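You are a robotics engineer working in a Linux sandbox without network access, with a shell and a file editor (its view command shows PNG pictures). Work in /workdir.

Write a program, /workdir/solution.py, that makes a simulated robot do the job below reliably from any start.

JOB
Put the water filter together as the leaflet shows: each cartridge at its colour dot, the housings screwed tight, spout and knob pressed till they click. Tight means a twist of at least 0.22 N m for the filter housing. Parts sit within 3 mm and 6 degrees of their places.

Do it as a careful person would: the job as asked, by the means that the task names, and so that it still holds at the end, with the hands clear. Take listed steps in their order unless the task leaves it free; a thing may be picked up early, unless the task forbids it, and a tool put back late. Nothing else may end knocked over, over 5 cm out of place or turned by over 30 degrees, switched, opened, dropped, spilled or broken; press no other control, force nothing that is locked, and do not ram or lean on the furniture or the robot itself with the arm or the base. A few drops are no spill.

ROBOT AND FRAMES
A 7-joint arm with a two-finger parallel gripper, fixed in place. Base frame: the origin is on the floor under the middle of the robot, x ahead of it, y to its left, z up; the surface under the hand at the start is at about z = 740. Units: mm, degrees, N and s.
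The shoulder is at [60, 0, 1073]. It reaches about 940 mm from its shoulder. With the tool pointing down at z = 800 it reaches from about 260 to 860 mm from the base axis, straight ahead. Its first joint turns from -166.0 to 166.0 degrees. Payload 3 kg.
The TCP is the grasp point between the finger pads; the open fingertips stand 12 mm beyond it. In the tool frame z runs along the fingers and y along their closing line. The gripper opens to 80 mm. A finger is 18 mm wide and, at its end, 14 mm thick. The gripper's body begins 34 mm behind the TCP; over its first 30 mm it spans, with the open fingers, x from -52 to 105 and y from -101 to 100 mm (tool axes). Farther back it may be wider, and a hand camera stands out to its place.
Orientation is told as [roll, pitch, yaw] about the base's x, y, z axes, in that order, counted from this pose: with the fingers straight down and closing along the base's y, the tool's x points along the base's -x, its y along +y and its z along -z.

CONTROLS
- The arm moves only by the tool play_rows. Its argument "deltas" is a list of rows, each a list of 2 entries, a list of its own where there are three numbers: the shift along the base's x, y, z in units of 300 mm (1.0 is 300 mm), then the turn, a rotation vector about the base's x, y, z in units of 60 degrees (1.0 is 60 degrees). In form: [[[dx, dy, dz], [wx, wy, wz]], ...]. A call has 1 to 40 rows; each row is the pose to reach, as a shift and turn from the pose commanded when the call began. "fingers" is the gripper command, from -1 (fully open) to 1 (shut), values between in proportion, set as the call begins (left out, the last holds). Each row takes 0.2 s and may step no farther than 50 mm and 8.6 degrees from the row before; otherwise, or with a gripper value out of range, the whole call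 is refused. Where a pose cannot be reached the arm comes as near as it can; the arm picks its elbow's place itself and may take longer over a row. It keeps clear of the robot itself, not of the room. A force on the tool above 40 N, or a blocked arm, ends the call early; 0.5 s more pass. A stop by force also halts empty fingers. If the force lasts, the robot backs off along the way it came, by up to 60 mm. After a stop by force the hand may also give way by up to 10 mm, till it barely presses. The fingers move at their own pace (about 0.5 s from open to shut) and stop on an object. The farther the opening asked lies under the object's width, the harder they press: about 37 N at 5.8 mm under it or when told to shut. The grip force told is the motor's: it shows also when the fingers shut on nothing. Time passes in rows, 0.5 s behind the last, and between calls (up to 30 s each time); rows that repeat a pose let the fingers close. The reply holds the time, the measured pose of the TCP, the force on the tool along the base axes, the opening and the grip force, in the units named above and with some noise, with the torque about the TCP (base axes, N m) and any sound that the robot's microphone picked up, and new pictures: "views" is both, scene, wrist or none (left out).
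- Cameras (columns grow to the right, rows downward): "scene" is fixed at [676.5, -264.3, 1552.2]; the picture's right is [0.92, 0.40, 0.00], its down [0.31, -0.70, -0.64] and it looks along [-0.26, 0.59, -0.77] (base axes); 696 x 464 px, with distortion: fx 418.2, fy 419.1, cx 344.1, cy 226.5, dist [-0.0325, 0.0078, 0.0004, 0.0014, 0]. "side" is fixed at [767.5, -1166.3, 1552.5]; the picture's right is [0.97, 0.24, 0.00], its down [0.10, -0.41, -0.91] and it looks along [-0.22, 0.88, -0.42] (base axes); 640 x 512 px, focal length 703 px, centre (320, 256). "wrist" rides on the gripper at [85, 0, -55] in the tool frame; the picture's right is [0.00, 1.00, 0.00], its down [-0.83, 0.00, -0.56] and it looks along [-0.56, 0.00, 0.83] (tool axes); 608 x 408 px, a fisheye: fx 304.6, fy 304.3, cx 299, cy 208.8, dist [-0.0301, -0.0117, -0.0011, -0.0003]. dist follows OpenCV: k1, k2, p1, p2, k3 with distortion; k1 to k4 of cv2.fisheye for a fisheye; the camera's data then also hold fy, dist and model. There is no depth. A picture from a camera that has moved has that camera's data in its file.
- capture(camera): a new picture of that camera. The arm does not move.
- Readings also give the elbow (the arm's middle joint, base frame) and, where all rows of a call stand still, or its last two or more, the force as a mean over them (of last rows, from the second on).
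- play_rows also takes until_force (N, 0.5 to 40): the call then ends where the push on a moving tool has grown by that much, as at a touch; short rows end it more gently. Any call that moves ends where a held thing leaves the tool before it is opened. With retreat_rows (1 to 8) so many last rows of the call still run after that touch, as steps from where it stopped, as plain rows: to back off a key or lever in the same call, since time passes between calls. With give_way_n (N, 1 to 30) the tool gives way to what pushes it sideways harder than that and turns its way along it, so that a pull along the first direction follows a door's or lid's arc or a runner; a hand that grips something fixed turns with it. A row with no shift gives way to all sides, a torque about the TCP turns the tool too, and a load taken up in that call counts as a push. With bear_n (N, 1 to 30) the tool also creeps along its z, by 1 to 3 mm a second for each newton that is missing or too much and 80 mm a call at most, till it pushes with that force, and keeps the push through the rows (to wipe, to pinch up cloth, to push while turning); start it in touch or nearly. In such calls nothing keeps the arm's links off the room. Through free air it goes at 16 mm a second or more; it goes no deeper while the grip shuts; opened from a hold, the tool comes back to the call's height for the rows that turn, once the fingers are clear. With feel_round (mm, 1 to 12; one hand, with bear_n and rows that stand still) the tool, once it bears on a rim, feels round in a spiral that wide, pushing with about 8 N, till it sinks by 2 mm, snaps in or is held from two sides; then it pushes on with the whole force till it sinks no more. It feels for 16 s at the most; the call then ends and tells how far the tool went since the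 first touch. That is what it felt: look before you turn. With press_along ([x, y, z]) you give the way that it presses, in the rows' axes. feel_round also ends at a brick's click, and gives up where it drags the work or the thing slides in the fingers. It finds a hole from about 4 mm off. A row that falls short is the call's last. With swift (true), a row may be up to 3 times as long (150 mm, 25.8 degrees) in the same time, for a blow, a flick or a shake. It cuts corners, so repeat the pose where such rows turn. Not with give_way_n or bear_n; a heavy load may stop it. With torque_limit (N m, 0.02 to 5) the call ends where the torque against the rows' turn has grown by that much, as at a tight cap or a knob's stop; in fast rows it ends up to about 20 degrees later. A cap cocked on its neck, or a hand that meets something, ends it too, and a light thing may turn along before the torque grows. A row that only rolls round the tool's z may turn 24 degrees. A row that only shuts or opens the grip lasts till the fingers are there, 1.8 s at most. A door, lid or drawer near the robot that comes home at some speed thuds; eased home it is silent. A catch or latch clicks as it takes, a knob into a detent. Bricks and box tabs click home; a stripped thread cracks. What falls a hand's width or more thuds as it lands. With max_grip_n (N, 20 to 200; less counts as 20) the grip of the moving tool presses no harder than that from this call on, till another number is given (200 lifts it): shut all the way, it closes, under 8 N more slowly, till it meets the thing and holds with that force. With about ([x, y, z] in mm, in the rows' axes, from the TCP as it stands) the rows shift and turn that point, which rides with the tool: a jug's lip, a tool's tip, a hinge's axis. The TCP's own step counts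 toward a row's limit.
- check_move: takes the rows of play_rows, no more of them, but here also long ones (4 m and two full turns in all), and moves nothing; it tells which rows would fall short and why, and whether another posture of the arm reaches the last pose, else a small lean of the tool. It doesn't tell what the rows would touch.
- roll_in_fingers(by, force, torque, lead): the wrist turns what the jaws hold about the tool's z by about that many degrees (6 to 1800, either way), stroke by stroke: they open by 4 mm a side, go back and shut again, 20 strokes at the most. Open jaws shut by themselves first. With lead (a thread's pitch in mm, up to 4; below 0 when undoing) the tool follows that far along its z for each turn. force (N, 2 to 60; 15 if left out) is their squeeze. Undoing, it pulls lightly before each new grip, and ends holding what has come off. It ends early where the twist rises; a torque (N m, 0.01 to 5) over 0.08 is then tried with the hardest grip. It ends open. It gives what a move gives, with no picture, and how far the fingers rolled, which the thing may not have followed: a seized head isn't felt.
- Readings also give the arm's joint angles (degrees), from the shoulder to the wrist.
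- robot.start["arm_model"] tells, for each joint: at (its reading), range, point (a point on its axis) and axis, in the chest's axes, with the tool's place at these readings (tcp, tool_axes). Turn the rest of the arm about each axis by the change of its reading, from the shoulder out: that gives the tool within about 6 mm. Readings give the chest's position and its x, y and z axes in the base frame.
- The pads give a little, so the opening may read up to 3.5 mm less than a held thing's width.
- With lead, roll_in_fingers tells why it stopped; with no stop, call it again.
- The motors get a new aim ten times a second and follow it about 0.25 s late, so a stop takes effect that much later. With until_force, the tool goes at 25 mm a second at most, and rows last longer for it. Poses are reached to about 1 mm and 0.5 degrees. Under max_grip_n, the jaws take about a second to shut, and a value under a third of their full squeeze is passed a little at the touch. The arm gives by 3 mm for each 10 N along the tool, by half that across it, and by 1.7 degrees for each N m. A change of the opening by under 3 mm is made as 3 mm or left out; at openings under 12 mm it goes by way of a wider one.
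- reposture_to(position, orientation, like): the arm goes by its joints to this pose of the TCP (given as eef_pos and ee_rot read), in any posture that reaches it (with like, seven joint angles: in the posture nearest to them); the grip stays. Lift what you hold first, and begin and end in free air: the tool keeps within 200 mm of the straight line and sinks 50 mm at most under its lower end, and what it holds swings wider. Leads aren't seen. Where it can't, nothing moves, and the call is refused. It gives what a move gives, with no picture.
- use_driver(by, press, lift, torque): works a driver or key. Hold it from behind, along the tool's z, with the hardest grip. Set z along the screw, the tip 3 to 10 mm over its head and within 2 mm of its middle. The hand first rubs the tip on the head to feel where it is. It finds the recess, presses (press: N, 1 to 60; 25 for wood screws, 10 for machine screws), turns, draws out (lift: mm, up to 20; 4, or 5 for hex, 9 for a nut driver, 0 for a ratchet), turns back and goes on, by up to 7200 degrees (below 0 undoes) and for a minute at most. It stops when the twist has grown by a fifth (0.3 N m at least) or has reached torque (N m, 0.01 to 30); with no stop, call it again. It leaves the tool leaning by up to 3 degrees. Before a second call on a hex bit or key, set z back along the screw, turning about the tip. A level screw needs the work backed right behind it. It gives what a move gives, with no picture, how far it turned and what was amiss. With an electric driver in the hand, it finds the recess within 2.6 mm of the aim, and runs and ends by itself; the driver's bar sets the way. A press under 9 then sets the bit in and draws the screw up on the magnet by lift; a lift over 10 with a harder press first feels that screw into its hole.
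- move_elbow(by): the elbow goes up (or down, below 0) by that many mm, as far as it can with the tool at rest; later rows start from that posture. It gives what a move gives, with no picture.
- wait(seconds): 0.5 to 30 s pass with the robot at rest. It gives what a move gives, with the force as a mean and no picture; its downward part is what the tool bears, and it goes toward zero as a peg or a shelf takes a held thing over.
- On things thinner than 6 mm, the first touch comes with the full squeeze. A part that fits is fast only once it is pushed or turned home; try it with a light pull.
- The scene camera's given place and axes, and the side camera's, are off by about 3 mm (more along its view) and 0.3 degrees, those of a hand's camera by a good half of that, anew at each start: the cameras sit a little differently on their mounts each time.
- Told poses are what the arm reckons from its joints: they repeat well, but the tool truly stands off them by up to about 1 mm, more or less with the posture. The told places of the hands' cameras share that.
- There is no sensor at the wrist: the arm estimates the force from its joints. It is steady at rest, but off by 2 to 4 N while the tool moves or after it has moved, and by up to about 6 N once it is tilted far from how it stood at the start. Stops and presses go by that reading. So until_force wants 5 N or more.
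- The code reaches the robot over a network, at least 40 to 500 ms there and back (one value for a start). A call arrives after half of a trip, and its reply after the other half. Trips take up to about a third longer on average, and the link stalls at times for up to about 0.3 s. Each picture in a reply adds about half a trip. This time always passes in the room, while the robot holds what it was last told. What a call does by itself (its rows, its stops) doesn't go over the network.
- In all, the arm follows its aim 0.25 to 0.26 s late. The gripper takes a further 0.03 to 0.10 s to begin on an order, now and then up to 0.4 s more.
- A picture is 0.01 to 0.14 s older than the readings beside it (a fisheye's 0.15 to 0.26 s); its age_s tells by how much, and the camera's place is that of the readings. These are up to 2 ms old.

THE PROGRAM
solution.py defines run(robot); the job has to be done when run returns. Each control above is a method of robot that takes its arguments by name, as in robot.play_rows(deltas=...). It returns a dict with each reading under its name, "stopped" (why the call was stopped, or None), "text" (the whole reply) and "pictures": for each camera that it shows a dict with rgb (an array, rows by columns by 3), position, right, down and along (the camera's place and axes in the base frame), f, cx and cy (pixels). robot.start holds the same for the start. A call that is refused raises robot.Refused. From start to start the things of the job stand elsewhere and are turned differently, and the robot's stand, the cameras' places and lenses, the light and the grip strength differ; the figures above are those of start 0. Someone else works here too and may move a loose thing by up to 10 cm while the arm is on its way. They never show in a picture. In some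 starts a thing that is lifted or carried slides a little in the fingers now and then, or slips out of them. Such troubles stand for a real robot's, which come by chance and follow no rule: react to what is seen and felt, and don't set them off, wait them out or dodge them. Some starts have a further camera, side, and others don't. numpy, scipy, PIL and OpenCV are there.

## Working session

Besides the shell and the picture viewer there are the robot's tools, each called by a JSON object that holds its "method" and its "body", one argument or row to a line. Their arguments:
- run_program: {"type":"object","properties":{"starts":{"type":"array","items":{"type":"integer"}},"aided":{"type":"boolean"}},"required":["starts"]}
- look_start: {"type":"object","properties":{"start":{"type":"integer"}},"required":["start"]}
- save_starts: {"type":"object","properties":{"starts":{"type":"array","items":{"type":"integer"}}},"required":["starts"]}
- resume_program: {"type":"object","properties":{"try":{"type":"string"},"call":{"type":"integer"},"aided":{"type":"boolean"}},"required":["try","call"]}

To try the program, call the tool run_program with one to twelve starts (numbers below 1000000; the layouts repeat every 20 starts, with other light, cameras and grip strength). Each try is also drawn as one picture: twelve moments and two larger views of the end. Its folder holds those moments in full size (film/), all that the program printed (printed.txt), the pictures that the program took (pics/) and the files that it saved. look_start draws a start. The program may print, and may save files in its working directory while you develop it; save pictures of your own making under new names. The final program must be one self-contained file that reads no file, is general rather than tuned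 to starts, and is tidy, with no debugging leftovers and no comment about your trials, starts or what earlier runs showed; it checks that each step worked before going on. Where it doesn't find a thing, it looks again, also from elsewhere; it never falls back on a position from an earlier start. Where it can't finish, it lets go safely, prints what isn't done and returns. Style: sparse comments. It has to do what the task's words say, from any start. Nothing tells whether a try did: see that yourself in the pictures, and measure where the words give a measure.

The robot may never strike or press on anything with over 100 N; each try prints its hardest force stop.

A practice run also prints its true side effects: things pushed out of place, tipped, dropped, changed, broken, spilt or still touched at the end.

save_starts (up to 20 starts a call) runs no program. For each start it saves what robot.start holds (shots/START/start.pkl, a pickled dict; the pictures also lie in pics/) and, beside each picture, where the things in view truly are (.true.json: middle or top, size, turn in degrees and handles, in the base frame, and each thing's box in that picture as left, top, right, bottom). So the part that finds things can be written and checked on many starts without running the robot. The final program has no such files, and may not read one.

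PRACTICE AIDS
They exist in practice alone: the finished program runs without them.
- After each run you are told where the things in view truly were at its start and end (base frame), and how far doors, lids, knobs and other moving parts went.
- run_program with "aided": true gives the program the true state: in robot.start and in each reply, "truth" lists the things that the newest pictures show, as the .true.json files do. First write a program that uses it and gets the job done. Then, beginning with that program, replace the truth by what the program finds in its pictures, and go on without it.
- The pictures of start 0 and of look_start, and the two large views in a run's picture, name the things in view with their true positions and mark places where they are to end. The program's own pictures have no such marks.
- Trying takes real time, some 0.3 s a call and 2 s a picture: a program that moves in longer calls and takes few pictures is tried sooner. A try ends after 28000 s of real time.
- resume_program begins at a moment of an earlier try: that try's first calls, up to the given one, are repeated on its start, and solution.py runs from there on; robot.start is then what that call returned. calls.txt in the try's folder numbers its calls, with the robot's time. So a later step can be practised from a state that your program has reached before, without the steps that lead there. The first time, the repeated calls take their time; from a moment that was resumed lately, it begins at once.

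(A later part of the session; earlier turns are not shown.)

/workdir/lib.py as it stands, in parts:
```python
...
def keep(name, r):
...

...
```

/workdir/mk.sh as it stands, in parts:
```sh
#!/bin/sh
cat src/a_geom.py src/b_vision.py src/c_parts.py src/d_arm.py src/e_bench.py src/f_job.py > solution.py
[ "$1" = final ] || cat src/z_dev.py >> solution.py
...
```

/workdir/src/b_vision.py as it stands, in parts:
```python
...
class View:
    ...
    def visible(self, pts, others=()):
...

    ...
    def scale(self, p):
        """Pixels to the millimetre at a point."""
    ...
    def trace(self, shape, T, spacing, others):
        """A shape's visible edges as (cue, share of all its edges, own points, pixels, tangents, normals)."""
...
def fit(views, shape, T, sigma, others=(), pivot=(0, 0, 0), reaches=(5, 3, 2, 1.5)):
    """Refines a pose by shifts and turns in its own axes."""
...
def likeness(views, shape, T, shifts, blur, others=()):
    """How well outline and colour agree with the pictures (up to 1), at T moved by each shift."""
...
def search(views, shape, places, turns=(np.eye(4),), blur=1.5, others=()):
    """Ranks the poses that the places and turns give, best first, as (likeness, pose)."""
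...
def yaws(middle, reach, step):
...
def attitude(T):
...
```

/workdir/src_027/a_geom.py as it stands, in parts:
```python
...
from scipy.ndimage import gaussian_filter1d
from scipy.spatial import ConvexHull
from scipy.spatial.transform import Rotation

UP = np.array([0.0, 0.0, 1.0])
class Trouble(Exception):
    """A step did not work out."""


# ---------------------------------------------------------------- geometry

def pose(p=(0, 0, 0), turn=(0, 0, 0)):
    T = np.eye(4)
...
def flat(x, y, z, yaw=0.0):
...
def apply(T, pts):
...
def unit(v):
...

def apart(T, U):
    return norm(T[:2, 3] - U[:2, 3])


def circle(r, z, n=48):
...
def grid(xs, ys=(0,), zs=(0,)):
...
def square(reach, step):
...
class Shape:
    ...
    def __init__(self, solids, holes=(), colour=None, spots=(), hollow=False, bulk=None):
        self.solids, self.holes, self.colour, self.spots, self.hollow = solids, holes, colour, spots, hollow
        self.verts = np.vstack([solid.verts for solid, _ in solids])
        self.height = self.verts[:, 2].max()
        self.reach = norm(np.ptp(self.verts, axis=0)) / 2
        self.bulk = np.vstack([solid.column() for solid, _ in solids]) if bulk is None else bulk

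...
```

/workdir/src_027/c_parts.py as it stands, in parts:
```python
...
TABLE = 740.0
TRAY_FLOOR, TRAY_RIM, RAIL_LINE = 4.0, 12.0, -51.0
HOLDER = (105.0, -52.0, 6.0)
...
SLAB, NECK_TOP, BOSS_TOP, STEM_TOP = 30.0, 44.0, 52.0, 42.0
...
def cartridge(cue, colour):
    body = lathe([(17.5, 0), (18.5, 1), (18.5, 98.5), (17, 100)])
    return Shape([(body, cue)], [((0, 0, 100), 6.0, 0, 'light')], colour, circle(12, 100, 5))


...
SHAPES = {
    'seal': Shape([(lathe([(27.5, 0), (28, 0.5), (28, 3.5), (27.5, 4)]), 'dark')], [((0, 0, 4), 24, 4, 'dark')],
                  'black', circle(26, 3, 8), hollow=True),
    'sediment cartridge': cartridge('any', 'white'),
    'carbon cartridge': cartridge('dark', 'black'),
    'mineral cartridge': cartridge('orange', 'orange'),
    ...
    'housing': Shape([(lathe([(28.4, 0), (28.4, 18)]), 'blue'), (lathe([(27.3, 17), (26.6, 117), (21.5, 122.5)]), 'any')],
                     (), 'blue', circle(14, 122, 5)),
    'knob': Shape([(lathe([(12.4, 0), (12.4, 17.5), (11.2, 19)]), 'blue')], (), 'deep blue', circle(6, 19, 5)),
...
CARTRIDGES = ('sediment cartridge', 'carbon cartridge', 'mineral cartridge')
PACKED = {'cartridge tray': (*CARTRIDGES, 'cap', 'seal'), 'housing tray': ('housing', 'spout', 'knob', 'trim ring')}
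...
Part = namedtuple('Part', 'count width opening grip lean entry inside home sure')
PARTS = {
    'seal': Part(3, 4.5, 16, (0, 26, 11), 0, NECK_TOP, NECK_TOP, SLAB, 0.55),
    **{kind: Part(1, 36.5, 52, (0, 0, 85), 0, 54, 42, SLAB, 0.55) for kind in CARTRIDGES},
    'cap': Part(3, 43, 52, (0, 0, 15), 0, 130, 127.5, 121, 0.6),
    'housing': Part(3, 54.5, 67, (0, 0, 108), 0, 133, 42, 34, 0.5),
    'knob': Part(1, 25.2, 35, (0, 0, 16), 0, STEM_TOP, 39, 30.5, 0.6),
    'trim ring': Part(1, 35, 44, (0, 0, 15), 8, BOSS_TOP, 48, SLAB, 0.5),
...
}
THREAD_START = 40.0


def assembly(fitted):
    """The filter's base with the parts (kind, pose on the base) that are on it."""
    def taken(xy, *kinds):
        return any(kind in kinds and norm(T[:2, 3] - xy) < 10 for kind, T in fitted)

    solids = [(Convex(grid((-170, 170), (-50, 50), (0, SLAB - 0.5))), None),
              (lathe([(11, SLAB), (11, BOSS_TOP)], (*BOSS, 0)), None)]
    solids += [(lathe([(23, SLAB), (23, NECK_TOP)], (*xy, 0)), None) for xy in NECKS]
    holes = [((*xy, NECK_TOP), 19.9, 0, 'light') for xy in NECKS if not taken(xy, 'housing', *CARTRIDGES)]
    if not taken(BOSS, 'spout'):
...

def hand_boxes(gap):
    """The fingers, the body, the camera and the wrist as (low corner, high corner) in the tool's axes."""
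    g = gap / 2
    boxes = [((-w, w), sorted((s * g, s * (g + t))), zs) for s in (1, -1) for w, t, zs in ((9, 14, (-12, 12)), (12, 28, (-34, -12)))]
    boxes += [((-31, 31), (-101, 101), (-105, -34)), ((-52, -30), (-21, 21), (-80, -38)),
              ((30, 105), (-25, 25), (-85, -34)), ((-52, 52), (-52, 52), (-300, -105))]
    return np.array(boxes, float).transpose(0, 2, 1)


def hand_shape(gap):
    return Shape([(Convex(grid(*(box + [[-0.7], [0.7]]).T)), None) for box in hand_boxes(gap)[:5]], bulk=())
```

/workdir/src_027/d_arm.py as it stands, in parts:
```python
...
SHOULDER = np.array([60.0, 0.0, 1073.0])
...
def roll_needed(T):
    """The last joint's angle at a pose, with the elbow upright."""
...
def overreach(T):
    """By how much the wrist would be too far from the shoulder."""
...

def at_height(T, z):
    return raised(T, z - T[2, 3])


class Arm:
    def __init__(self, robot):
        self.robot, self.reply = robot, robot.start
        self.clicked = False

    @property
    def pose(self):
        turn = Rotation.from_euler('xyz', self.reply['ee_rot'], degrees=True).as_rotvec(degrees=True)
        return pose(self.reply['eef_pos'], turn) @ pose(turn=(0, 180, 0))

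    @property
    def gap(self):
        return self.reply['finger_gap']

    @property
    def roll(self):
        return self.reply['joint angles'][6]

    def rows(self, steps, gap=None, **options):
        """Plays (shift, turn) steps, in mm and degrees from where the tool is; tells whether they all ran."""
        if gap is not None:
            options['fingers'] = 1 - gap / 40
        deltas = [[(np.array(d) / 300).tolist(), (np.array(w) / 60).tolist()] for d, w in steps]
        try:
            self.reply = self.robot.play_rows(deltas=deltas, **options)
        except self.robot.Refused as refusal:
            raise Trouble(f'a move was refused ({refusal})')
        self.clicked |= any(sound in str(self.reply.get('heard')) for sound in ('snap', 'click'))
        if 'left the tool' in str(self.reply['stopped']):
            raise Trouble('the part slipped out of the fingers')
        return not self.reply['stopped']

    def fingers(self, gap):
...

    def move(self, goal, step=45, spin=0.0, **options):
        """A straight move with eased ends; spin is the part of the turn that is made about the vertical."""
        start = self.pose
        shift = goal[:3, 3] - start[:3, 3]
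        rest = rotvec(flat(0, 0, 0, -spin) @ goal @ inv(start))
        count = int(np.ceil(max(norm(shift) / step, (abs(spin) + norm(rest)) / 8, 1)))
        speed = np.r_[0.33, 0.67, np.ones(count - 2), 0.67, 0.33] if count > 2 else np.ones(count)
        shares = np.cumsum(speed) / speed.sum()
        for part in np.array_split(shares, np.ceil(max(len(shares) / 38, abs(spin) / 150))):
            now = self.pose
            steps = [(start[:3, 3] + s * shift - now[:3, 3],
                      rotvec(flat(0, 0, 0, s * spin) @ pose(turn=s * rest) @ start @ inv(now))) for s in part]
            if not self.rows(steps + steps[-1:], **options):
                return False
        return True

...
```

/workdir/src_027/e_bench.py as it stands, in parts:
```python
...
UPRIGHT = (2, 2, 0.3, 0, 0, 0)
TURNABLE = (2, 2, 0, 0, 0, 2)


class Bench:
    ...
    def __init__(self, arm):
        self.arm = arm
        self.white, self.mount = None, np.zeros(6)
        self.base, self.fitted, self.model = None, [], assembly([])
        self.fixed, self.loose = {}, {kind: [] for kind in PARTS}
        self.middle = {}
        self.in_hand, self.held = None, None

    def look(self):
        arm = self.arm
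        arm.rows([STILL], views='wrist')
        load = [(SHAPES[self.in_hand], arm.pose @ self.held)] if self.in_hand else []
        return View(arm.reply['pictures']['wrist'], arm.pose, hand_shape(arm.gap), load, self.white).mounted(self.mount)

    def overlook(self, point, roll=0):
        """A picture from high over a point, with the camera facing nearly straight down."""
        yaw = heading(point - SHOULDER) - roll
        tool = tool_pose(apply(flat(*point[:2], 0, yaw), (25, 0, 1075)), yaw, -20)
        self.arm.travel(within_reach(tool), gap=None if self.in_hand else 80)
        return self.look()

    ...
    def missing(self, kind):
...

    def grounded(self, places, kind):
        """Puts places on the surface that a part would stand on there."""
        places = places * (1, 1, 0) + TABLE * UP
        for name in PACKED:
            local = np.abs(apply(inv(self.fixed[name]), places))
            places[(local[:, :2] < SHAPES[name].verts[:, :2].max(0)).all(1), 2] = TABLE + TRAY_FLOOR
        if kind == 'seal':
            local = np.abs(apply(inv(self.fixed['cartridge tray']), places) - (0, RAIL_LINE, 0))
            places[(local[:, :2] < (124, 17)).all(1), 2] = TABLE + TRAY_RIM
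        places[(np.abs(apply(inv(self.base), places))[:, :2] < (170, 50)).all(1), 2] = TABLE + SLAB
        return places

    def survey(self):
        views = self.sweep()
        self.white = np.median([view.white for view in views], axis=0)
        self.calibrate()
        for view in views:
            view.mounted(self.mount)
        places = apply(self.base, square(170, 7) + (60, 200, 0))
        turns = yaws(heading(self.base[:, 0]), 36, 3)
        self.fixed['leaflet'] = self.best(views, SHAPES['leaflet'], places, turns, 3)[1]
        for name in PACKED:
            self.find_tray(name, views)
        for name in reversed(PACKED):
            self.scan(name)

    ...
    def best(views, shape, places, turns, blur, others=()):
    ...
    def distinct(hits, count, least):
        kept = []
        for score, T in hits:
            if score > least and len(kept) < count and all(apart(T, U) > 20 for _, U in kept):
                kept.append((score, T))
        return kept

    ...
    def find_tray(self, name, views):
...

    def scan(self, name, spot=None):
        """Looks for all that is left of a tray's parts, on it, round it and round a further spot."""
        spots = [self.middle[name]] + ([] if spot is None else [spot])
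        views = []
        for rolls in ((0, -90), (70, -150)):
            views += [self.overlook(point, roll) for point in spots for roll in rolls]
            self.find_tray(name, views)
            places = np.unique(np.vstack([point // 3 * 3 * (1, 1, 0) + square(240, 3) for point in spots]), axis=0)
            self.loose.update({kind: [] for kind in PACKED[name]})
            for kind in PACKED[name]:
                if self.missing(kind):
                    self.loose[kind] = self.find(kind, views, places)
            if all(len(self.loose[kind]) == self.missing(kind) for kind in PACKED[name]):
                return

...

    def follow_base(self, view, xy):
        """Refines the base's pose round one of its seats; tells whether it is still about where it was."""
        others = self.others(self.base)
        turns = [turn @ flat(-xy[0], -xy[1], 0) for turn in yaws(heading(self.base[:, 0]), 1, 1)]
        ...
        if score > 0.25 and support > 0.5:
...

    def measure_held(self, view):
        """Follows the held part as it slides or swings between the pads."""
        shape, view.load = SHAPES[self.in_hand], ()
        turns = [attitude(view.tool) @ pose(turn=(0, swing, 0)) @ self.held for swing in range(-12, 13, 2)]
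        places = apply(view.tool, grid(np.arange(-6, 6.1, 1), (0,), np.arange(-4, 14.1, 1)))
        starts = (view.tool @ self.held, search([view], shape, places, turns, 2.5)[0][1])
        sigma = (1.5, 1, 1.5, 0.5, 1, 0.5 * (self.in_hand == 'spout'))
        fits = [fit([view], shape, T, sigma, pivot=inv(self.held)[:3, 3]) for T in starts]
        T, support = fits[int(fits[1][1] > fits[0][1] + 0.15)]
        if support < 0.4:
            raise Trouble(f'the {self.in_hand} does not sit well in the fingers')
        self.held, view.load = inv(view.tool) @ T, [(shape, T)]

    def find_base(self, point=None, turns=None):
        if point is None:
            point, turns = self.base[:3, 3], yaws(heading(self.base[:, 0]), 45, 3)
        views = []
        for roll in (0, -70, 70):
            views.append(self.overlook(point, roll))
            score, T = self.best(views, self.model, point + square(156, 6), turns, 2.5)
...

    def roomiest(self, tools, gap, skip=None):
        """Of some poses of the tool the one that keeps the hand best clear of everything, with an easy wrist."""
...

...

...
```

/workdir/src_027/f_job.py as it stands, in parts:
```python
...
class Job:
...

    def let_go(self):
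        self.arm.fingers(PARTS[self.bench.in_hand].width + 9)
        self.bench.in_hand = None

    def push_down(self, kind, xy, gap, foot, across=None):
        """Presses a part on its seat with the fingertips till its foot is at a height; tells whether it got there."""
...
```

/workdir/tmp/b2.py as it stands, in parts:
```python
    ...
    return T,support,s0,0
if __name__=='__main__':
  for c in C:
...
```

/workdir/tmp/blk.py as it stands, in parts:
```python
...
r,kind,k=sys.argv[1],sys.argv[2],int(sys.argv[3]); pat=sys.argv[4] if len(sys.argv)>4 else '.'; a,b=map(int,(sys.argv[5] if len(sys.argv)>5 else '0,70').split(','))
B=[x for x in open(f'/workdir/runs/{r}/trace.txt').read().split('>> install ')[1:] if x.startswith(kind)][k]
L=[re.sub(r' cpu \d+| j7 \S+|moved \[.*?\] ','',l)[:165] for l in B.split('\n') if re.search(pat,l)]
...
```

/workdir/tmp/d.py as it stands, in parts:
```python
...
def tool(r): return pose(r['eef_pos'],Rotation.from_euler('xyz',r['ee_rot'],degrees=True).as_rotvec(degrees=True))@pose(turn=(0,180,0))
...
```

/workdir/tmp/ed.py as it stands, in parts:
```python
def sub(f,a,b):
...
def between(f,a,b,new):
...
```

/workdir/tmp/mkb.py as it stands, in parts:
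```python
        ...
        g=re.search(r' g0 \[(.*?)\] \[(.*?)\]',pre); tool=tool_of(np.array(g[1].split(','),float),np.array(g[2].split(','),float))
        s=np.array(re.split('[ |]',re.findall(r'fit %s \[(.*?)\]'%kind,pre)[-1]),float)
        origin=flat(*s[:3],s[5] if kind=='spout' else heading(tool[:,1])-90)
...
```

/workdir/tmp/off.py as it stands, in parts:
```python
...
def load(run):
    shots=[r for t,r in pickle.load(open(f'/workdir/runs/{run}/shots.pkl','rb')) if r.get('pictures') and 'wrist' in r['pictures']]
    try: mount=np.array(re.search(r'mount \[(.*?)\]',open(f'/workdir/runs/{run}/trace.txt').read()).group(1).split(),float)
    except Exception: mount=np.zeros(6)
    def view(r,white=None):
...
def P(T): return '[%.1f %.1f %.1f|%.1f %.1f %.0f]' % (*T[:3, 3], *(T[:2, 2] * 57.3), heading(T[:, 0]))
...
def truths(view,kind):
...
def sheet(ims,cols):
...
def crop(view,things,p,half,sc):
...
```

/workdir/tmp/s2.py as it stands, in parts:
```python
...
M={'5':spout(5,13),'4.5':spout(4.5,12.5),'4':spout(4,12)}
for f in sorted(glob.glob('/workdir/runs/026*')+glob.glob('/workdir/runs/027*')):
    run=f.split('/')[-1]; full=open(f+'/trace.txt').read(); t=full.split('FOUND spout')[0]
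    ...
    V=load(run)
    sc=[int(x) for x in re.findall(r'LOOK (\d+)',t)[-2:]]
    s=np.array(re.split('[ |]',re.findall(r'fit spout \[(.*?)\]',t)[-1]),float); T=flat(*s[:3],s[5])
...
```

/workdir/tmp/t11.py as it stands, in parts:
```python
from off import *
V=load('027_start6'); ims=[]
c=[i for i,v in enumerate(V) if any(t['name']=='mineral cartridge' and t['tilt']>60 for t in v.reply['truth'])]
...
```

```bash
cd /workdir/tmp; python - <<'E'
from ed import *
# geometry
sub('a_geom.py','from scipy.spatial import ConvexHull\n','from scipy.spatial import ConvexHull, KDTree\n')
sub('a_geom.py','''    """A step did not work out."""
''','''    """A step did not work out."""


class Lost(Trouble):
    """A part is nowhere to be seen."""
''')
sub('a_geom.py','''def apart(T, U):''','''def tilt(T):
    return np.degrees(np.arccos(np.clip(T[2, 2], -1, 1)))


def apart(T, U):''')
sub('a_geom.py','''        self.height = self.verts[:, 2].max()
''','''        self.radius, _, self.height = self.verts.max(0)
        self.middle = pose((0, 0, self.height / 2))
''')
# kit
sub('c_parts.py',"colour, circle(12, 100, 5))","colour, circle(11, 94, 5))")
sub('c_parts.py',"'blue', circle(14, 122, 5))","'blue', circle(14, 115, 5))")
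sub('c_parts.py',"Part(1, 36.5, 52, (0, 0, 85)","Part(1, 36.5, 52, (0, 0, 80)")
sub('c_parts.py',"Part(3, 43, 52, (0, 0, 15)","Part(3, 43, 52, (0, 0, 14)")
sub('c_parts.py',"0, 133, 42, 34, 0.5)","0, 133, 47, 34, 0.5)")
sub('c_parts.py',"Part(1, 25.2, 35, (0, 0, 16)","Part(1, 25.2, 35, (0, 0, 15)")
sub('c_parts.py','''THREAD_START = 40.0
''','''THREAD_START = 40.0
TALL = (*CARTRIDGES, 'housing')


def fallen(kind, step=12):
    """Attitudes in which a dropped part may rest, about the point under its middle."""
    shape = SHAPES[kind]
    if kind in TALL:
        return [flat(0, 0, shape.radius, yaw) @ pose(turn=(0, 90, 0)) @ inv(shape.middle)
                for yaw in range(0, 360 if kind == 'housing' else 180, step)]
    return [pose((0, 0, 10))] + [flat(0, 0, 0.3 * shape.radius, yaw) @ pose(turn=(0, 17, 0)) for yaw in range(0, 360, 60)]
''')
between('c_parts.py','def hand_boxes(gap):','def hand_shape','''def hand_boxes(gap):
    """The fingers, the body, the camera, the wrist and the room between the pads, as corners in the tool's axes."""
    g = gap / 2
    boxes = [((-w, w), sorted((s * g, s * (g + t))), zs) for s in (1, -1) for w, t, zs in ((9, 14, (-12, 12)), (12, 28, (-34, -12)))]
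    boxes += [((-31, 31), (-101, 101), (-105, -34)), ((-52, -30), (-21, 21), (-80, -38)),
              ((30, 105), (-25, 25), (-85, -34)), ((-52, 52), (-52, 52), (-300, -105)), ((-9, 9), (-g, g), (-34, 12))]
    return np.array(boxes, float).transpose(0, 2, 1)


''')
# arm
sub('d_arm.py','''def at_height(T, z):''','''def bends_well(T):
    """A tool that leans far has to point across or toward the robot, and with the camera below it only one way round."""
    outward = T[:3, 2] @ unit((T[:3, 3] - SHOULDER) * (1, 1, 0))
    return outward < 0.35 and roll_needed(T) < (90 if T[2, 0] > 0 else 0) and overreach(T) < 0


def at_height(T, z):''')
sub('d_arm.py','''        self.clicked = False

''','''        self.in_hand, self.held = None, None
        self.clicked = False

''')
sub('d_arm.py','''    @property
    def gap(self):''','''    @property
    def part(self):
        return self.pose @ self.held

    @property
    def gap(self):''')
sub('d_arm.py','''        if 'left the tool' in str(self.reply['stopped']):
''','''        if self.in_hand and ('left the tool' in str(self.reply['stopped']) or self.gap < PARTS[self.in_hand].width / 2):
            self.in_hand = None
''')
sub('d_arm.py','''    def move(self, goal,''','''    def let_go(self):
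        kind, self.in_hand = self.in_hand, None
        self.fingers(PARTS[kind].width + 9)

    def move(self, goal,''')
# bench
sub('e_bench.py','''TURNABLE = (2, 2, 0, 0, 0, 2)
''','''TURNABLE = (2, 2, 0, 0, 0, 2)
FREE = (4, 4, 5, 7, 7, 0)
''')
sub('e_bench.py','''        self.in_hand, self.held = None, None
''','')
sub('e_bench.py',"load = [(SHAPES[self.in_hand], arm.pose @ self.held)] if self.in_hand else []","load = [(SHAPES[arm.in_hand], arm.part)] if arm.in_hand else []")
sub('e_bench.py',"gap=None if self.in_hand else 80","gap=None if self.arm.in_hand else 80")
between('e_bench.py','    def grounded(self','    def survey','''    def obstacles(self, skip=None):
        return np.vstack([apply(T, shape.bulk) for shape, T in self.others(skip)])

    def grounded(self, places, kind=None):
        """Puts places on the surface that a part would stand on there."""
        places = places * (1, 1, 0) + TABLE * UP
        for name in PACKED:
            local = np.abs(apply(inv(self.fixed[name]), places))
            places[(local[:, :2] < SHAPES[name].verts[:, :2].max(0)).all(1), 2] = TABLE + TRAY_FLOOR
        if kind == 'seal':
            local = np.abs(apply(inv(self.fixed['cartridge tray']), places) - (0, RAIL_LINE, 0))
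            places[(local[:, :2] < (124, 17)).all(1), 2] = TABLE + TRAY_RIM
        places[(np.abs(apply(inv(self.base), places))[:, :2] < (170, 50)).all(1), 2] = TABLE + SLAB
        return places

''')
between('e_bench.py','    def scan(self','    def follow_base','''    def scan(self, name, spots=()):
        """Looks for all that is left of a tray's parts: on it, round further spots, then from other sides."""
        rated = {kind: [] for kind in PACKED[name]}
        self.loose.update({kind: [] for kind in rated})

        def wanting(kind):
            return len(self.distinct(rated[kind], 3, PARTS[kind].sure + 0.05)) < self.missing(kind)

        for rolls in ((0, -90), (70, -150)):
            for k, point in enumerate([self.middle[name], *spots]):
                views = [self.overlook(point, roll) for roll in rolls]
                if k == 0:
                    self.find_tray(name, views)
                for upright in (True, False):
                    for kind in filter(wanting, rated):
                        rated[kind] += self.find(kind, views, point, upright)
                        self.loose[kind] = [T for _, T in self.distinct(rated[kind], self.missing(kind), PARTS[kind].sure)]
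                if not any(map(wanting, rated)):
                    return

    def find(self, kind, views, point, upright):
        """Further parts of a kind round a point, as (rating, pose)."""
        shape, part, others = SHAPES[kind], PARTS[kind], self.others()
        if kind == 'spout':
            holders = [apply(self.fixed['housing tray'] @ flat(0, 0, 0, flip), HOLDER) for flip in (0, 180)]
            places = np.vstack([p + square(12, 2) for p in holders])
            return [self.best(views, shape, places, yaws(0, 180, 6), 1.5, others)] if upright else []
        step, turns, blur = (3, [np.eye(4)], 1.5) if upright else (4, fallen(kind), 2.5)
        hits = search(views, shape, self.grounded(point + square(240, step), kind), turns, blur, others)
        taken = [self.base @ T for _, T in self.fitted]
        taken += [T @ SHAPES[k].middle for k, poses in self.loose.items() for T in poses if upright or k == kind]
        rated = []
        for _, T in self.distinct(hits, 10, part.sure - (0.1 if upright else 0.2)):
            T, support = self.refine(views, shape, T, others)
            if support > 0.4 and all(apart(T @ shape.middle, U) > 25 for U in taken):
                rated.append(((likeness(views, shape, T, np.zeros((1, 3)), 1.5, others)[0] + support) / 2, T))
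        return rated

    @staticmethod
    def refine(views, shape, T, others):
        """Keeps a part's height and tilt unless the pictures clearly say otherwise."""
        kept = fit(views, shape, T, UPRIGHT, others, reaches=(4, 3, 2, 1.5))
        freed = fit(views, shape, T, FREE, others, shape.middle[:3, 3], reaches=(9, 7, 5, 3, 2, 1.5))
        return freed if freed[1] > kept[1] + (0.15 if tilt(T) < 1 else 0) else kept

    def refind(self, views, kind, T, reach=4):
        """The exact pose of a part that the last view shows about where it was, else None."""
        shape, others = SHAPES[kind], self.others(T)
        step = min(1.5, 2 / views[-1].scale(apply(T, shape.height * UP)))
        score, U = search(views, shape, T[:3, 3] + square(reach, step), [attitude(T)], 2, others)[0]
        if min(score, likeness(views[-1:], shape, U, np.zeros((1, 3)), 2, others)[0] + 0.1) < PARTS[kind].sure - 0.05:
            return None
        return (fit(views, shape, U, TURNABLE, others) if kind == 'spout' else self.refine(views, shape, U, others))[0]

    def unchanged(self, view):
        """Whether the loose parts that show well near the hand are still in their places."""
        for kind, poses in self.loose.items():
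            for T in poses:
                if apart(T, view.tool) < 200 and view.visible(apply(T, SHAPES[kind].verts[::3]), self.others(T)).mean() > 0.8:
                    if self.refind([view], kind, T) is None:
                        return False
        return True

''')
sub('e_bench.py','''        for score, T in hits:
            if score > least''','''        for score, T in sorted(hits, key=lambda hit: -hit[0]):
            if score > least''')
between('e_bench.py','    def measure_held','    def find_base','''    def measure_held(self, view):
        """Follows the held part as it slides or swings between the pads."""
        arm, view.load = self.arm, ()
        shape, pivot, spin = SHAPES[arm.in_hand], inv(arm.held)[:3, 3], 0.5 * (arm.in_hand == 'spout')
        T, support = fit([view], shape, view.tool @ arm.held, (1.5, 1, 1.5, 0.5, 1, spin), pivot=pivot)
        if support < 0.6:
            turns = [attitude(view.tool) @ pose(turn=turn) @ arm.held for turn in grid(range(-15, 16, 5), range(-21, 22, 3))]
            places = apply(view.tool, grid(np.arange(-9, 9.1, 1.5), (0,), np.arange(-12, 30.1, 1.5)))
            fits = [fit([view], shape, U, (2, 1, 3, 2, 2, spin), pivot=pivot) for _, U in search([view], shape, places, turns, 3)[:6]]
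            U, rival = max(fits, key=lambda found: found[1])
            if rival > max(0.5, support + 0.15):
                T = U
            elif support < 0.35:
                if shape.colour:
                    raise Trouble(f'the {arm.in_hand} does not sit well in the fingers')
                T = view.tool @ arm.held
        arm.held, view.load = inv(view.tool) @ T, [(shape, T)]

''')
between('e_bench.py','    def roomiest',None,'''    def cramp(self, tool, gap, points, grasping=False):
        """How close the hand comes to the points and to what it works on, and how awkward the wrist is; 1 is a touch."""
        boxes = hand_boxes(gap)[:None if grasping else -1]
        low, high = boxes.transpose(1, 0, 2)[:, :, None]
        local = apply(inv(tool), points[norm(points[:, :2] - tool[:2, 3], axis=1) < 220])
        out = np.maximum(low - local, local - high)
        room = (norm(out.clip(0), axis=2) + out.max(2).clip(max=0)).min(1, initial=100)
        corners = apply(tool, np.vstack([grid(*box.T) for box in boxes]))
        over = (corners - self.grounded(corners))[:, 2].reshape(len(boxes), -1).min(1)
        roll = roll_needed(tool)
        awkward = 0.05 * (roll / 90) ** 2 + max(0, abs(roll + 45) - 135) + max(0, overreach(tool))
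        return np.exp(-room / 4).sum() + 0.5 * np.exp(-over / 3).sum() + awkward

    def roomiest(self, tools, gap, skip=None):
        """Of some poses of the tool the one that keeps the hand best clear of all but the part to be grasped."""
        points = self.obstacles(skip)
        grasping = any(skip is T for poses in self.loose.values() for T in poses)
        return min(tools, key=lambda tool: self.cramp(tool, gap, points, grasping))

    def free_places(self, kind, attitudes):
        """Poses on the trays at which a part would touch nothing."""
        shape, tree = SHAPES[kind], KDTree(self.obstacles()[:, :2])
        spots = np.vstack([apply(self.fixed[name], square(1, 0.25) * (100, 64, 0) + TRAY_FLOOR * UP) for name in PACKED])
        axis = np.linspace(0, shape.height, 6)[:, None] * UP
        places = [pose(spot) @ turn for spot in spots for turn in attitudes]
        return [T for T in places if tree.query(apply(T, axis)[:, :2])[0].min() > shape.radius + 14]
''')
E
cat > f1.py <<'E'
from off import *
import glob,time,collections
class Fake(Bench):
    def overlook(s,point,roll=0): return s.queue.pop(0)
def bench_of(run,V):
    t=open(f'/workdir/runs/{run}/trace.txt').read(); b=Fake(None)
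    def g(s): s=np.array(re.split('[ |]',s),float); return flat(*s[:3],s[5])
    b.base=g(re.search(r'mount \[.*?\] \[(.*?)\]',t)[1]); b.fixed['leaflet']=g(re.search(r'fit leaflet \[(.*?)\]',t)[1])
    for n in PACKED:
        b.fixed[n]=g(re.findall(r'fit %s \[(.*?)\]'%n,t.split('>> install')[0])[-1]); b.middle[n]=b.fixed[n][:3,3]
    return b,t
if __name__=='__main__':
  D=collections.defaultdict(list); F=collections.defaultdict(list)
  for f in sorted(glob.glob('/workdir/runs/026*')+glob.glob('/workdir/runs/027*'))[::int(sys.argv[1])]:
    run=f.split('/')[-1]; V=load(run); b,t=bench_of(run,V); t0=time.time()
    for blk in t.split('>> install')[0].split('>> scan ')[1:]:
        name=blk.split(' cpu')[0]; views=[V[int(k)] for k in re.findall(r'LOOK (\d+)',blk)[:2]]
        for upright in (True,False):
          for kind in PACKED[name]:
            tr={tuple(T[:3,3].round(-1)):T for v in views for T in truths(v,kind)}.values()
            hits=b.find(kind,views,b.middle[name],upright); keep=[]
            for r,T in b.distinct(hits,10,0):
                e=min((T[:3,3]-U[:3,3] for U in tr),key=norm)
                if norm(e)<12 and upright:
                    D[kind].append([r,*abs(e),tilt(T)]); keep.append(T)
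                    if tilt(T)>1 or norm(e)>3.5: print(run,kind,'%.2f'%r,e.round(1),tilt(T).round(1))
                else: F[kind,upright].append(r); print(run,kind,upright,'false %.2f'%r,P(T)) if r>PARTS[kind].sure-.03 else 0
            if upright:
                b.loose[kind]=keep
                if len(keep)!=PARTS[kind].count: print(run,kind,'found',len(keep))
    print(run,'%.0fs'%(time.time()-t0),flush=True)
  for k,v in D.items(): v=np.array(v); print(k,len(v),'min %.2f med %.2f'%(v[:,0].min(),np.median(v[:,0])),'max',v[:,1:].max(0).round(1),'false',np.round(sorted(F[k,True])[-3:],2),np.round(sorted(F[k,False])[-3:],2))
E
timeout 570 python f1.py 3
```

```text
026_start0 knob 0.90 [-1.5 -0.8 -5.1] 3.7
026_start0 trim ring True false 0.63 [547.8 344.4 770.0|0.0 0.0 0]
026_start0 trim ring False false 0.62 [532.5 332.5 780.1|0.0 0.0 0]
026_start0 trim ring False false 0.48 [811.0 281.2 745.7|-8.4 14.5 120]
026_start0 sediment cartridge False false 0.79 [152.4 603.4 759.0|15.6 55.1 -107]
026_start0 sediment cartridge False false 0.73 [98.4 525.3 762.8|14.7 55.3 -100]
026_start0 sediment cartridge False false 0.69 [157.7 624.4 758.3|16.6 54.8 73]
026_start0 sediment cartridge False false 0.67 [345.1 459.0 764.9|38.5 42.1 -138]
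026_start0 carbon cartridge False false 0.65 [153.4 603.8 761.9|14.7 55.3 -94]
026_start0 81s
026_start3 trim ring False false 0.62 [503.1 304.1 781.4|6.9 -4.2 -0]
026_start3 trim ring False false 0.61 [666.4 61.0 748.8|17.8 -15.8 -60]
026_start3 trim ring False false 0.51 [684.8 197.9 749.1|-17.0 -1.4 180]
026_start3 sediment cartridge False false 0.65 [114.0 568.3 762.1|14.7 55.3 -106]
026_start3 sediment cartridge False false 0.64 [174.6 605.6 763.2|15.4 54.8 -107]
026_start3 sediment cartridge False false 0.63 [181.3 629.7 758.0|15.8 55.1 73]
026_start3 sediment cartridge False false 0.62 [106.8 542.4 763.4|14.9 55.2 -107]
026_start3 carbon cartridge False false 0.56 [201.8 283.3 768.8|-43.3 36.9 -32]
026_start3 carbon cartridge False false 0.55 [500.6 309.3 787.9|-39.8 41.2 133]
026_start3 84s
027_start10 knob 0.92 [-0.7 -0.2 -4.4] 1.3
027_start10 trim ring True false 0.60 [515.8 380.9 770.0|0.0 0.0 0]
027_start10 trim ring True false 0.50 [835.3 377.7 740.0|0.0 0.0 0]
027_start10 trim ring False false 0.69 [637.2 202.4 749.2|-10.4 15.3 120]
027_start10 trim ring False false 0.63 [665.1 125.8 749.3|8.4 -14.5 -60]
027_start10 trim ring False false 0.61 [497.9 372.5 780.3|9.9 -6.2 -0]
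027_start10 trim ring False false 0.56 [427.1 423.1 780.1|0.0 0.0 0]
027_start10 trim ring False false 0.54 [700.5 266.7 749.6|-18.4 2.4 -180]
027_start10 trim ring False false 0.49 [839.2 375.5 750.7|-9.5 17.7 120]
027_start10 trim ring False false 0.49 [790.3 235.2 745.9|-17.3 1.0 -180]
027_start10 carbon cartridge True false 0.55 [305.1 654.2 744.0|0.0 0.0 0]
027_start10 sediment cartridge False false 0.61 [91.5 604.7 762.1|17.7 54.5 72]
027_start10 sediment cartridge False false 0.60 [161.6 698.4 758.9|17.3 54.6 72]
027_start10 sediment cartridge False false 0.59 [99.5 627.5 761.9|16.5 54.9 73]
027_start10 sediment cartridge False false 0.57 [155.2 674.1 760.5|16.7 54.8 73]
027_start10 sediment cartridge False false 0.55 [303.1 593.3 768.3|38.1 41.4 -132]
027_start10 sediment cartridge False false 0.53 [230.1 660.7 766.4|6.2 56.9 -96]
027_start10 89s
027_start14 trim ring True false 0.55 [788.6 238.8 744.0|0.0 0.0 0]
027_start14 trim ring False false 0.63 [667.4 133.7 749.1|18.2 -16.0 -61]
027_start14 trim ring False false 0.62 [528.6 402.7 780.2|4.9 -11.1 -60]
027_start14 trim ring False false 0.59 [575.3 138.7 750.8|-11.0 17.8 120]
027_start14 trim ring False false 0.56 [787.5 238.4 746.2|-8.4 -11.4 -120]
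027_start14 trim ring False false 0.54 [650.0 217.0 749.3|-16.8 0.0 180]
027_start14 trim ring False false 0.54 [570.5 173.0 750.3|15.5 -1.3 -0]
027_start14 carbon cartridge True false 0.55 [315.7 639.6 744.0|0.0 0.0 0]
027_start14 sediment cartridge False false 0.64 [176.2 694.6 761.7|18.7 54.2 -109]
027_start14 sediment cartridge False false 0.64 [167.9 666.2 759.8|17.9 54.4 72]
027_start14 sediment cartridge False false 0.60 [108.8 628.5 760.5|17.7 54.5 72]
027_start14 sediment cartridge False false 0.57 [102.5 596.5 763.7|15.1 55.2 -107]
027_start14 carbon cartridge False false 0.54 [454.4 455.8 790.6|-45.7 34.6 -43]
027_start14 88s
027_start18 knob 0.94 [-0.6 -0.6 -4.8] 1.9
027_start18 trim ring False false 0.64 [407.3 -480.4 749.8|8.4 -14.5 -60]
027_start18 trim ring False false 0.54 [517.6 -198.1 777.4|-15.8 -2.7 -180]
027_start18 trim ring False false 0.53 [572.8 -490.2 747.9|9.3 16.0 60]
027_start18 86s
027_start7 knob 0.90 [-0.6  0.3 -4.7] 1.5
027_start7 trim ring False false 0.62 [440.6 312.0 780.1|0.0 0.0 0]
027_start7 trim ring False false 0.58 [723.3 166.9 749.6|-8.0 20.3 120]
027_start7 trim ring False false 0.55 [612.0 202.3 750.0|-10.3 -15.4 -120]
027_start7 sediment cartridge False false 0.61 [24.2 588.8 759.5|15.8 55.1 -107]
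027_start7 sediment cartridge False false 0.59 [98.8 639.1 756.3|16.1 55.0 -107]
027_start7 sediment cartridge False false 0.52 [103.8 613.1 778.4|-36.8 40.0 -48]
027_start7 carbon cartridge False false 0.53 [377.5 379.4 789.4|-37.8 43.0 -48]
027_start7 mineral cartridge False false 0.54 [-68.3 741.9 759.4|40.1 40.9 -133]
027_start7 mineral cartridge False false 0.52 [-107.1 701.2 761.4|39.8 41.2 -133]
027_start7 84s
housing 18 min 0.65 med 0.78 max [1.8 1.8 0.3 0. ] false [] [0.29 0.29 0.32]
spout 6 min 0.38 med 0.41 max [2.4 0.9 0.  0. ] false [] []
knob 6 min 0.87 med 0.90 max [1.5 1.4 5.1 3.7] false [] [0.45 0.45 0.45]
trim ring 6 min 0.67 med 0.70 max [1.2 0.9 0.  0. ] false [0.55 0.6  0.63] [0.63 0.64 0.69]
sediment cartridge 6 min 0.88 med 0.93 max [1.1 1.1 0.  0. ] false [0.44 0.46 0.47] [0.69 0.73 0.79]
carbon cartridge 6 min 0.95 med 0.98 max [1.  1.3 0.1 0. ] false [0.5  0.55 0.55] [0.55 0.56 0.65]
mineral cartridge 6 min 0.99 med 1.00 max [0.7 1.  0.1 0. ] false [] [0.51 0.52 0.54]
cap 18 min 0.95 med 0.99 max [1.  1.4 0.1 0. ] false [] []
seal 18 min 0.91 med 0.94 max [1.2 1.7 0.1 0. ] false [] [0.35 0.41]
```

```bash
cd /workdir/tmp; grep -n ">> scan\|LOOK" ../runs/027_start6/trace.txt | sed -n '15,44p' | cut -c1-90; cat > f2.py <<'E'
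from f1 import *
run='027_start6'; V=load(run); b,t=bench_of(run,V)
blks=t.split('>> scan ')[1:]
ims=[]
for blk in blks[int(sys.argv[1]):int(sys.argv[1])+1]:
    ks=[int(k) for k in re.findall(r'LOOK (\d+)',blk.split('>> ')[0])]; print(ks)
    for pair in (ks[:2],ks[4:6]):
        views=[V[k] for k in pair]
        if len(views)<2: continue
        b.find_tray('cartridge tray',views); things=[]
        for kind in CARTRIDGES:
            t0=time.time(); hits=b.distinct(b.find(kind,views,b.middle['cartridge tray'],False),4,0)
            tr=[x for x in views[0].reply['truth'] if x['name']==kind]
            print(kind,[(x['centre'],x['tilt']) for x in tr],'%.0fs'%(time.time()-t0))
            for r,T in hits: print('   %.2f'%r,P(T@SHAPES[kind].middle),'%.0f'%tilt(T))
            if hits: things.append((SHAPES[kind],hits[0][1]))
        ims+=[crop(v,things,b.middle['cartridge tray'],200,2) for v in views]
sheet(ims,2)
E
python f2.py 5
```

```text
74:28 LOOK 12 [414.6, 250.0, 1075.4] [0.1, 20.1, 35.3]
76:30 LOOK 13 [380.5, 255.9, 1074.5] [0.0, 20.1, 125.2]
110:32 LOOK 14 [326.3, 186.2, 1000.4] [0.0, 0.1, 84.7]
128:34 LOOK 15 [325.2, 186.1, 798.0] [0.0, 0.0, 84.7]
143:45 LOOK 16 [456.7, 19.0, 1000.1] [0.1, 0.1, 26.9]
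150:47 LOOK 17 [457.0, 20.3, 829.3] [-0.2, -0.6, 26.9]
193:79 LOOK 18 [444.3, 42.5, 828.4] [0.2, 0.0, 2.0]
202:82 LOOK 19 [417.4, 181.3, 999.9] [0.0, 0.0, 84.8]
220:84 LOOK 20 [417.6, 181.5, 798.0] [0.0, -0.1, 85.3]
237:93 LOOK 21 [473.3, -87.4, 1074.6] [-0.1, 20.1, -12.0]
243:96 LOOK 22 [443.3, -46.8, 829.1] [-0.1, -0.2, -6.7]
247:>> scan cartridge tray cpu 36
250:99 LOOK 23 [415.3, 248.6, 1075.2] [0.1, 20.0, 35.2]
252:101 LOOK 24 [380.9, 255.4, 1075.2] [-0.1, 20.1, 124.9]
254:103 LOOK 25 [439.3, 194.3, 1074.7] [-0.1, 19.9, 27.2]
256:105 LOOK 26 [405.7, 204.7, 1075.1] [0.3, 19.9, 117.0]
285:107 LOOK 27 [395.7, 162.7, 1000.0] [0.0, 0.1, -5.2]
303:109 LOOK 28 [394.7, 163.1, 797.9] [0.0, 0.1, -4.7]
319:120 LOOK 29 [469.5, -88.0, 1074.6] [0.1, 19.9, -12.0]
325:123 LOOK 30 [448.0, -46.2, 828.3] [-0.1, -0.1, -8.1]
329:>> scan cartridge tray cpu 56
332:126 LOOK 31 [415.0, 249.1, 1074.6] [-0.1, 20.0, 34.7]
334:128 LOOK 32 [380.3, 255.2, 1075.0] [0.1, 20.0, 125.2]
336:130 LOOK 33 [417.2, 173.6, 1075.2] [-0.1, 20.1, 26.0]
338:132 LOOK 34 [384.6, 185.1, 1075.1] [-0.1, 20.0, 115.8]
367:134 LOOK 35 [394.8, 160.6, 999.8] [0.0, 0.0, -4.8]
385:136 LOOK 36 [393.4, 159.2, 797.7] [0.1, -0.2, -5.1]
396:143 LOOK 37 [459.2, -69.4, 999.4] [-0.2, 0.5, 26.4]
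403:145 LOOK 38 [459.1, -68.4, 827.1] [-0.2, 0.5, 26.9]
450:181 LOOK 39 [446.6, -46.4, 829.5] [0.2, -0.1, 1.8]
[54, 55, 56, 57, 58, 59, 60, 61]
sediment cartridge [([503.0, 353.0, 766.0], 99)] 10s
   0.93 [501.5 353.2 766.1|1.7 56.4 -94] 100
   0.53 [481.3 160.2 755.1|57.0 -3.7 -2] 86
   0.53 [441.4 85.2 757.7|57.3 0.0 0] 90
   0.49 [310.1 367.0 762.9|7.2 56.2 -91] 99
carbon cartridge [([312.0, 366.0, 766.0], 100)] 7s
   0.98 [310.2 366.9 763.2|7.2 56.2 -97] 99
   0.60 [327.2 373.8 756.6|-20.1 52.5 -64] 101
   0.47 [430.7 340.0 761.5|56.9 5.9 9] 87
   0.45 [186.3 161.9 759.1|-1.0 57.3 -86] 92
mineral cartridge [([404.0, 364.0, 765.0], 99)] 2s
   1.00 [402.6 364.4 764.3|3.9 56.4 -83] 99
   0.43 [184.7 264.1 758.2|0.8 57.2 87] 87
sediment cartridge [([503.0, 353.0, 766.0], 99)] 10s
   0.96 [501.8 352.6 766.5|1.9 56.5 -94] 99
   0.56 [309.5 136.7 761.8|-57.1 3.9 -8] 93
   0.48 [311.0 365.7 763.9|7.2 56.1 -91] 99
   0.44 [403.2 367.1 763.3|4.0 55.1 -95] 105
carbon cartridge [([312.0, 366.0, 766.0], 100)] 7s
   0.96 [310.9 365.6 763.7|7.4 56.1 -97] 99
   0.59 [327.5 374.9 756.1|-21.7 50.3 -63] 107
mineral cartridge [([404.0, 364.0, 765.0], 99)] 2s
   1.00 [402.9 363.3 764.6|4.1 56.4 -101] 99
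   0.49 [185.0 328.3 757.0|0.5 57.3 87] 88
```

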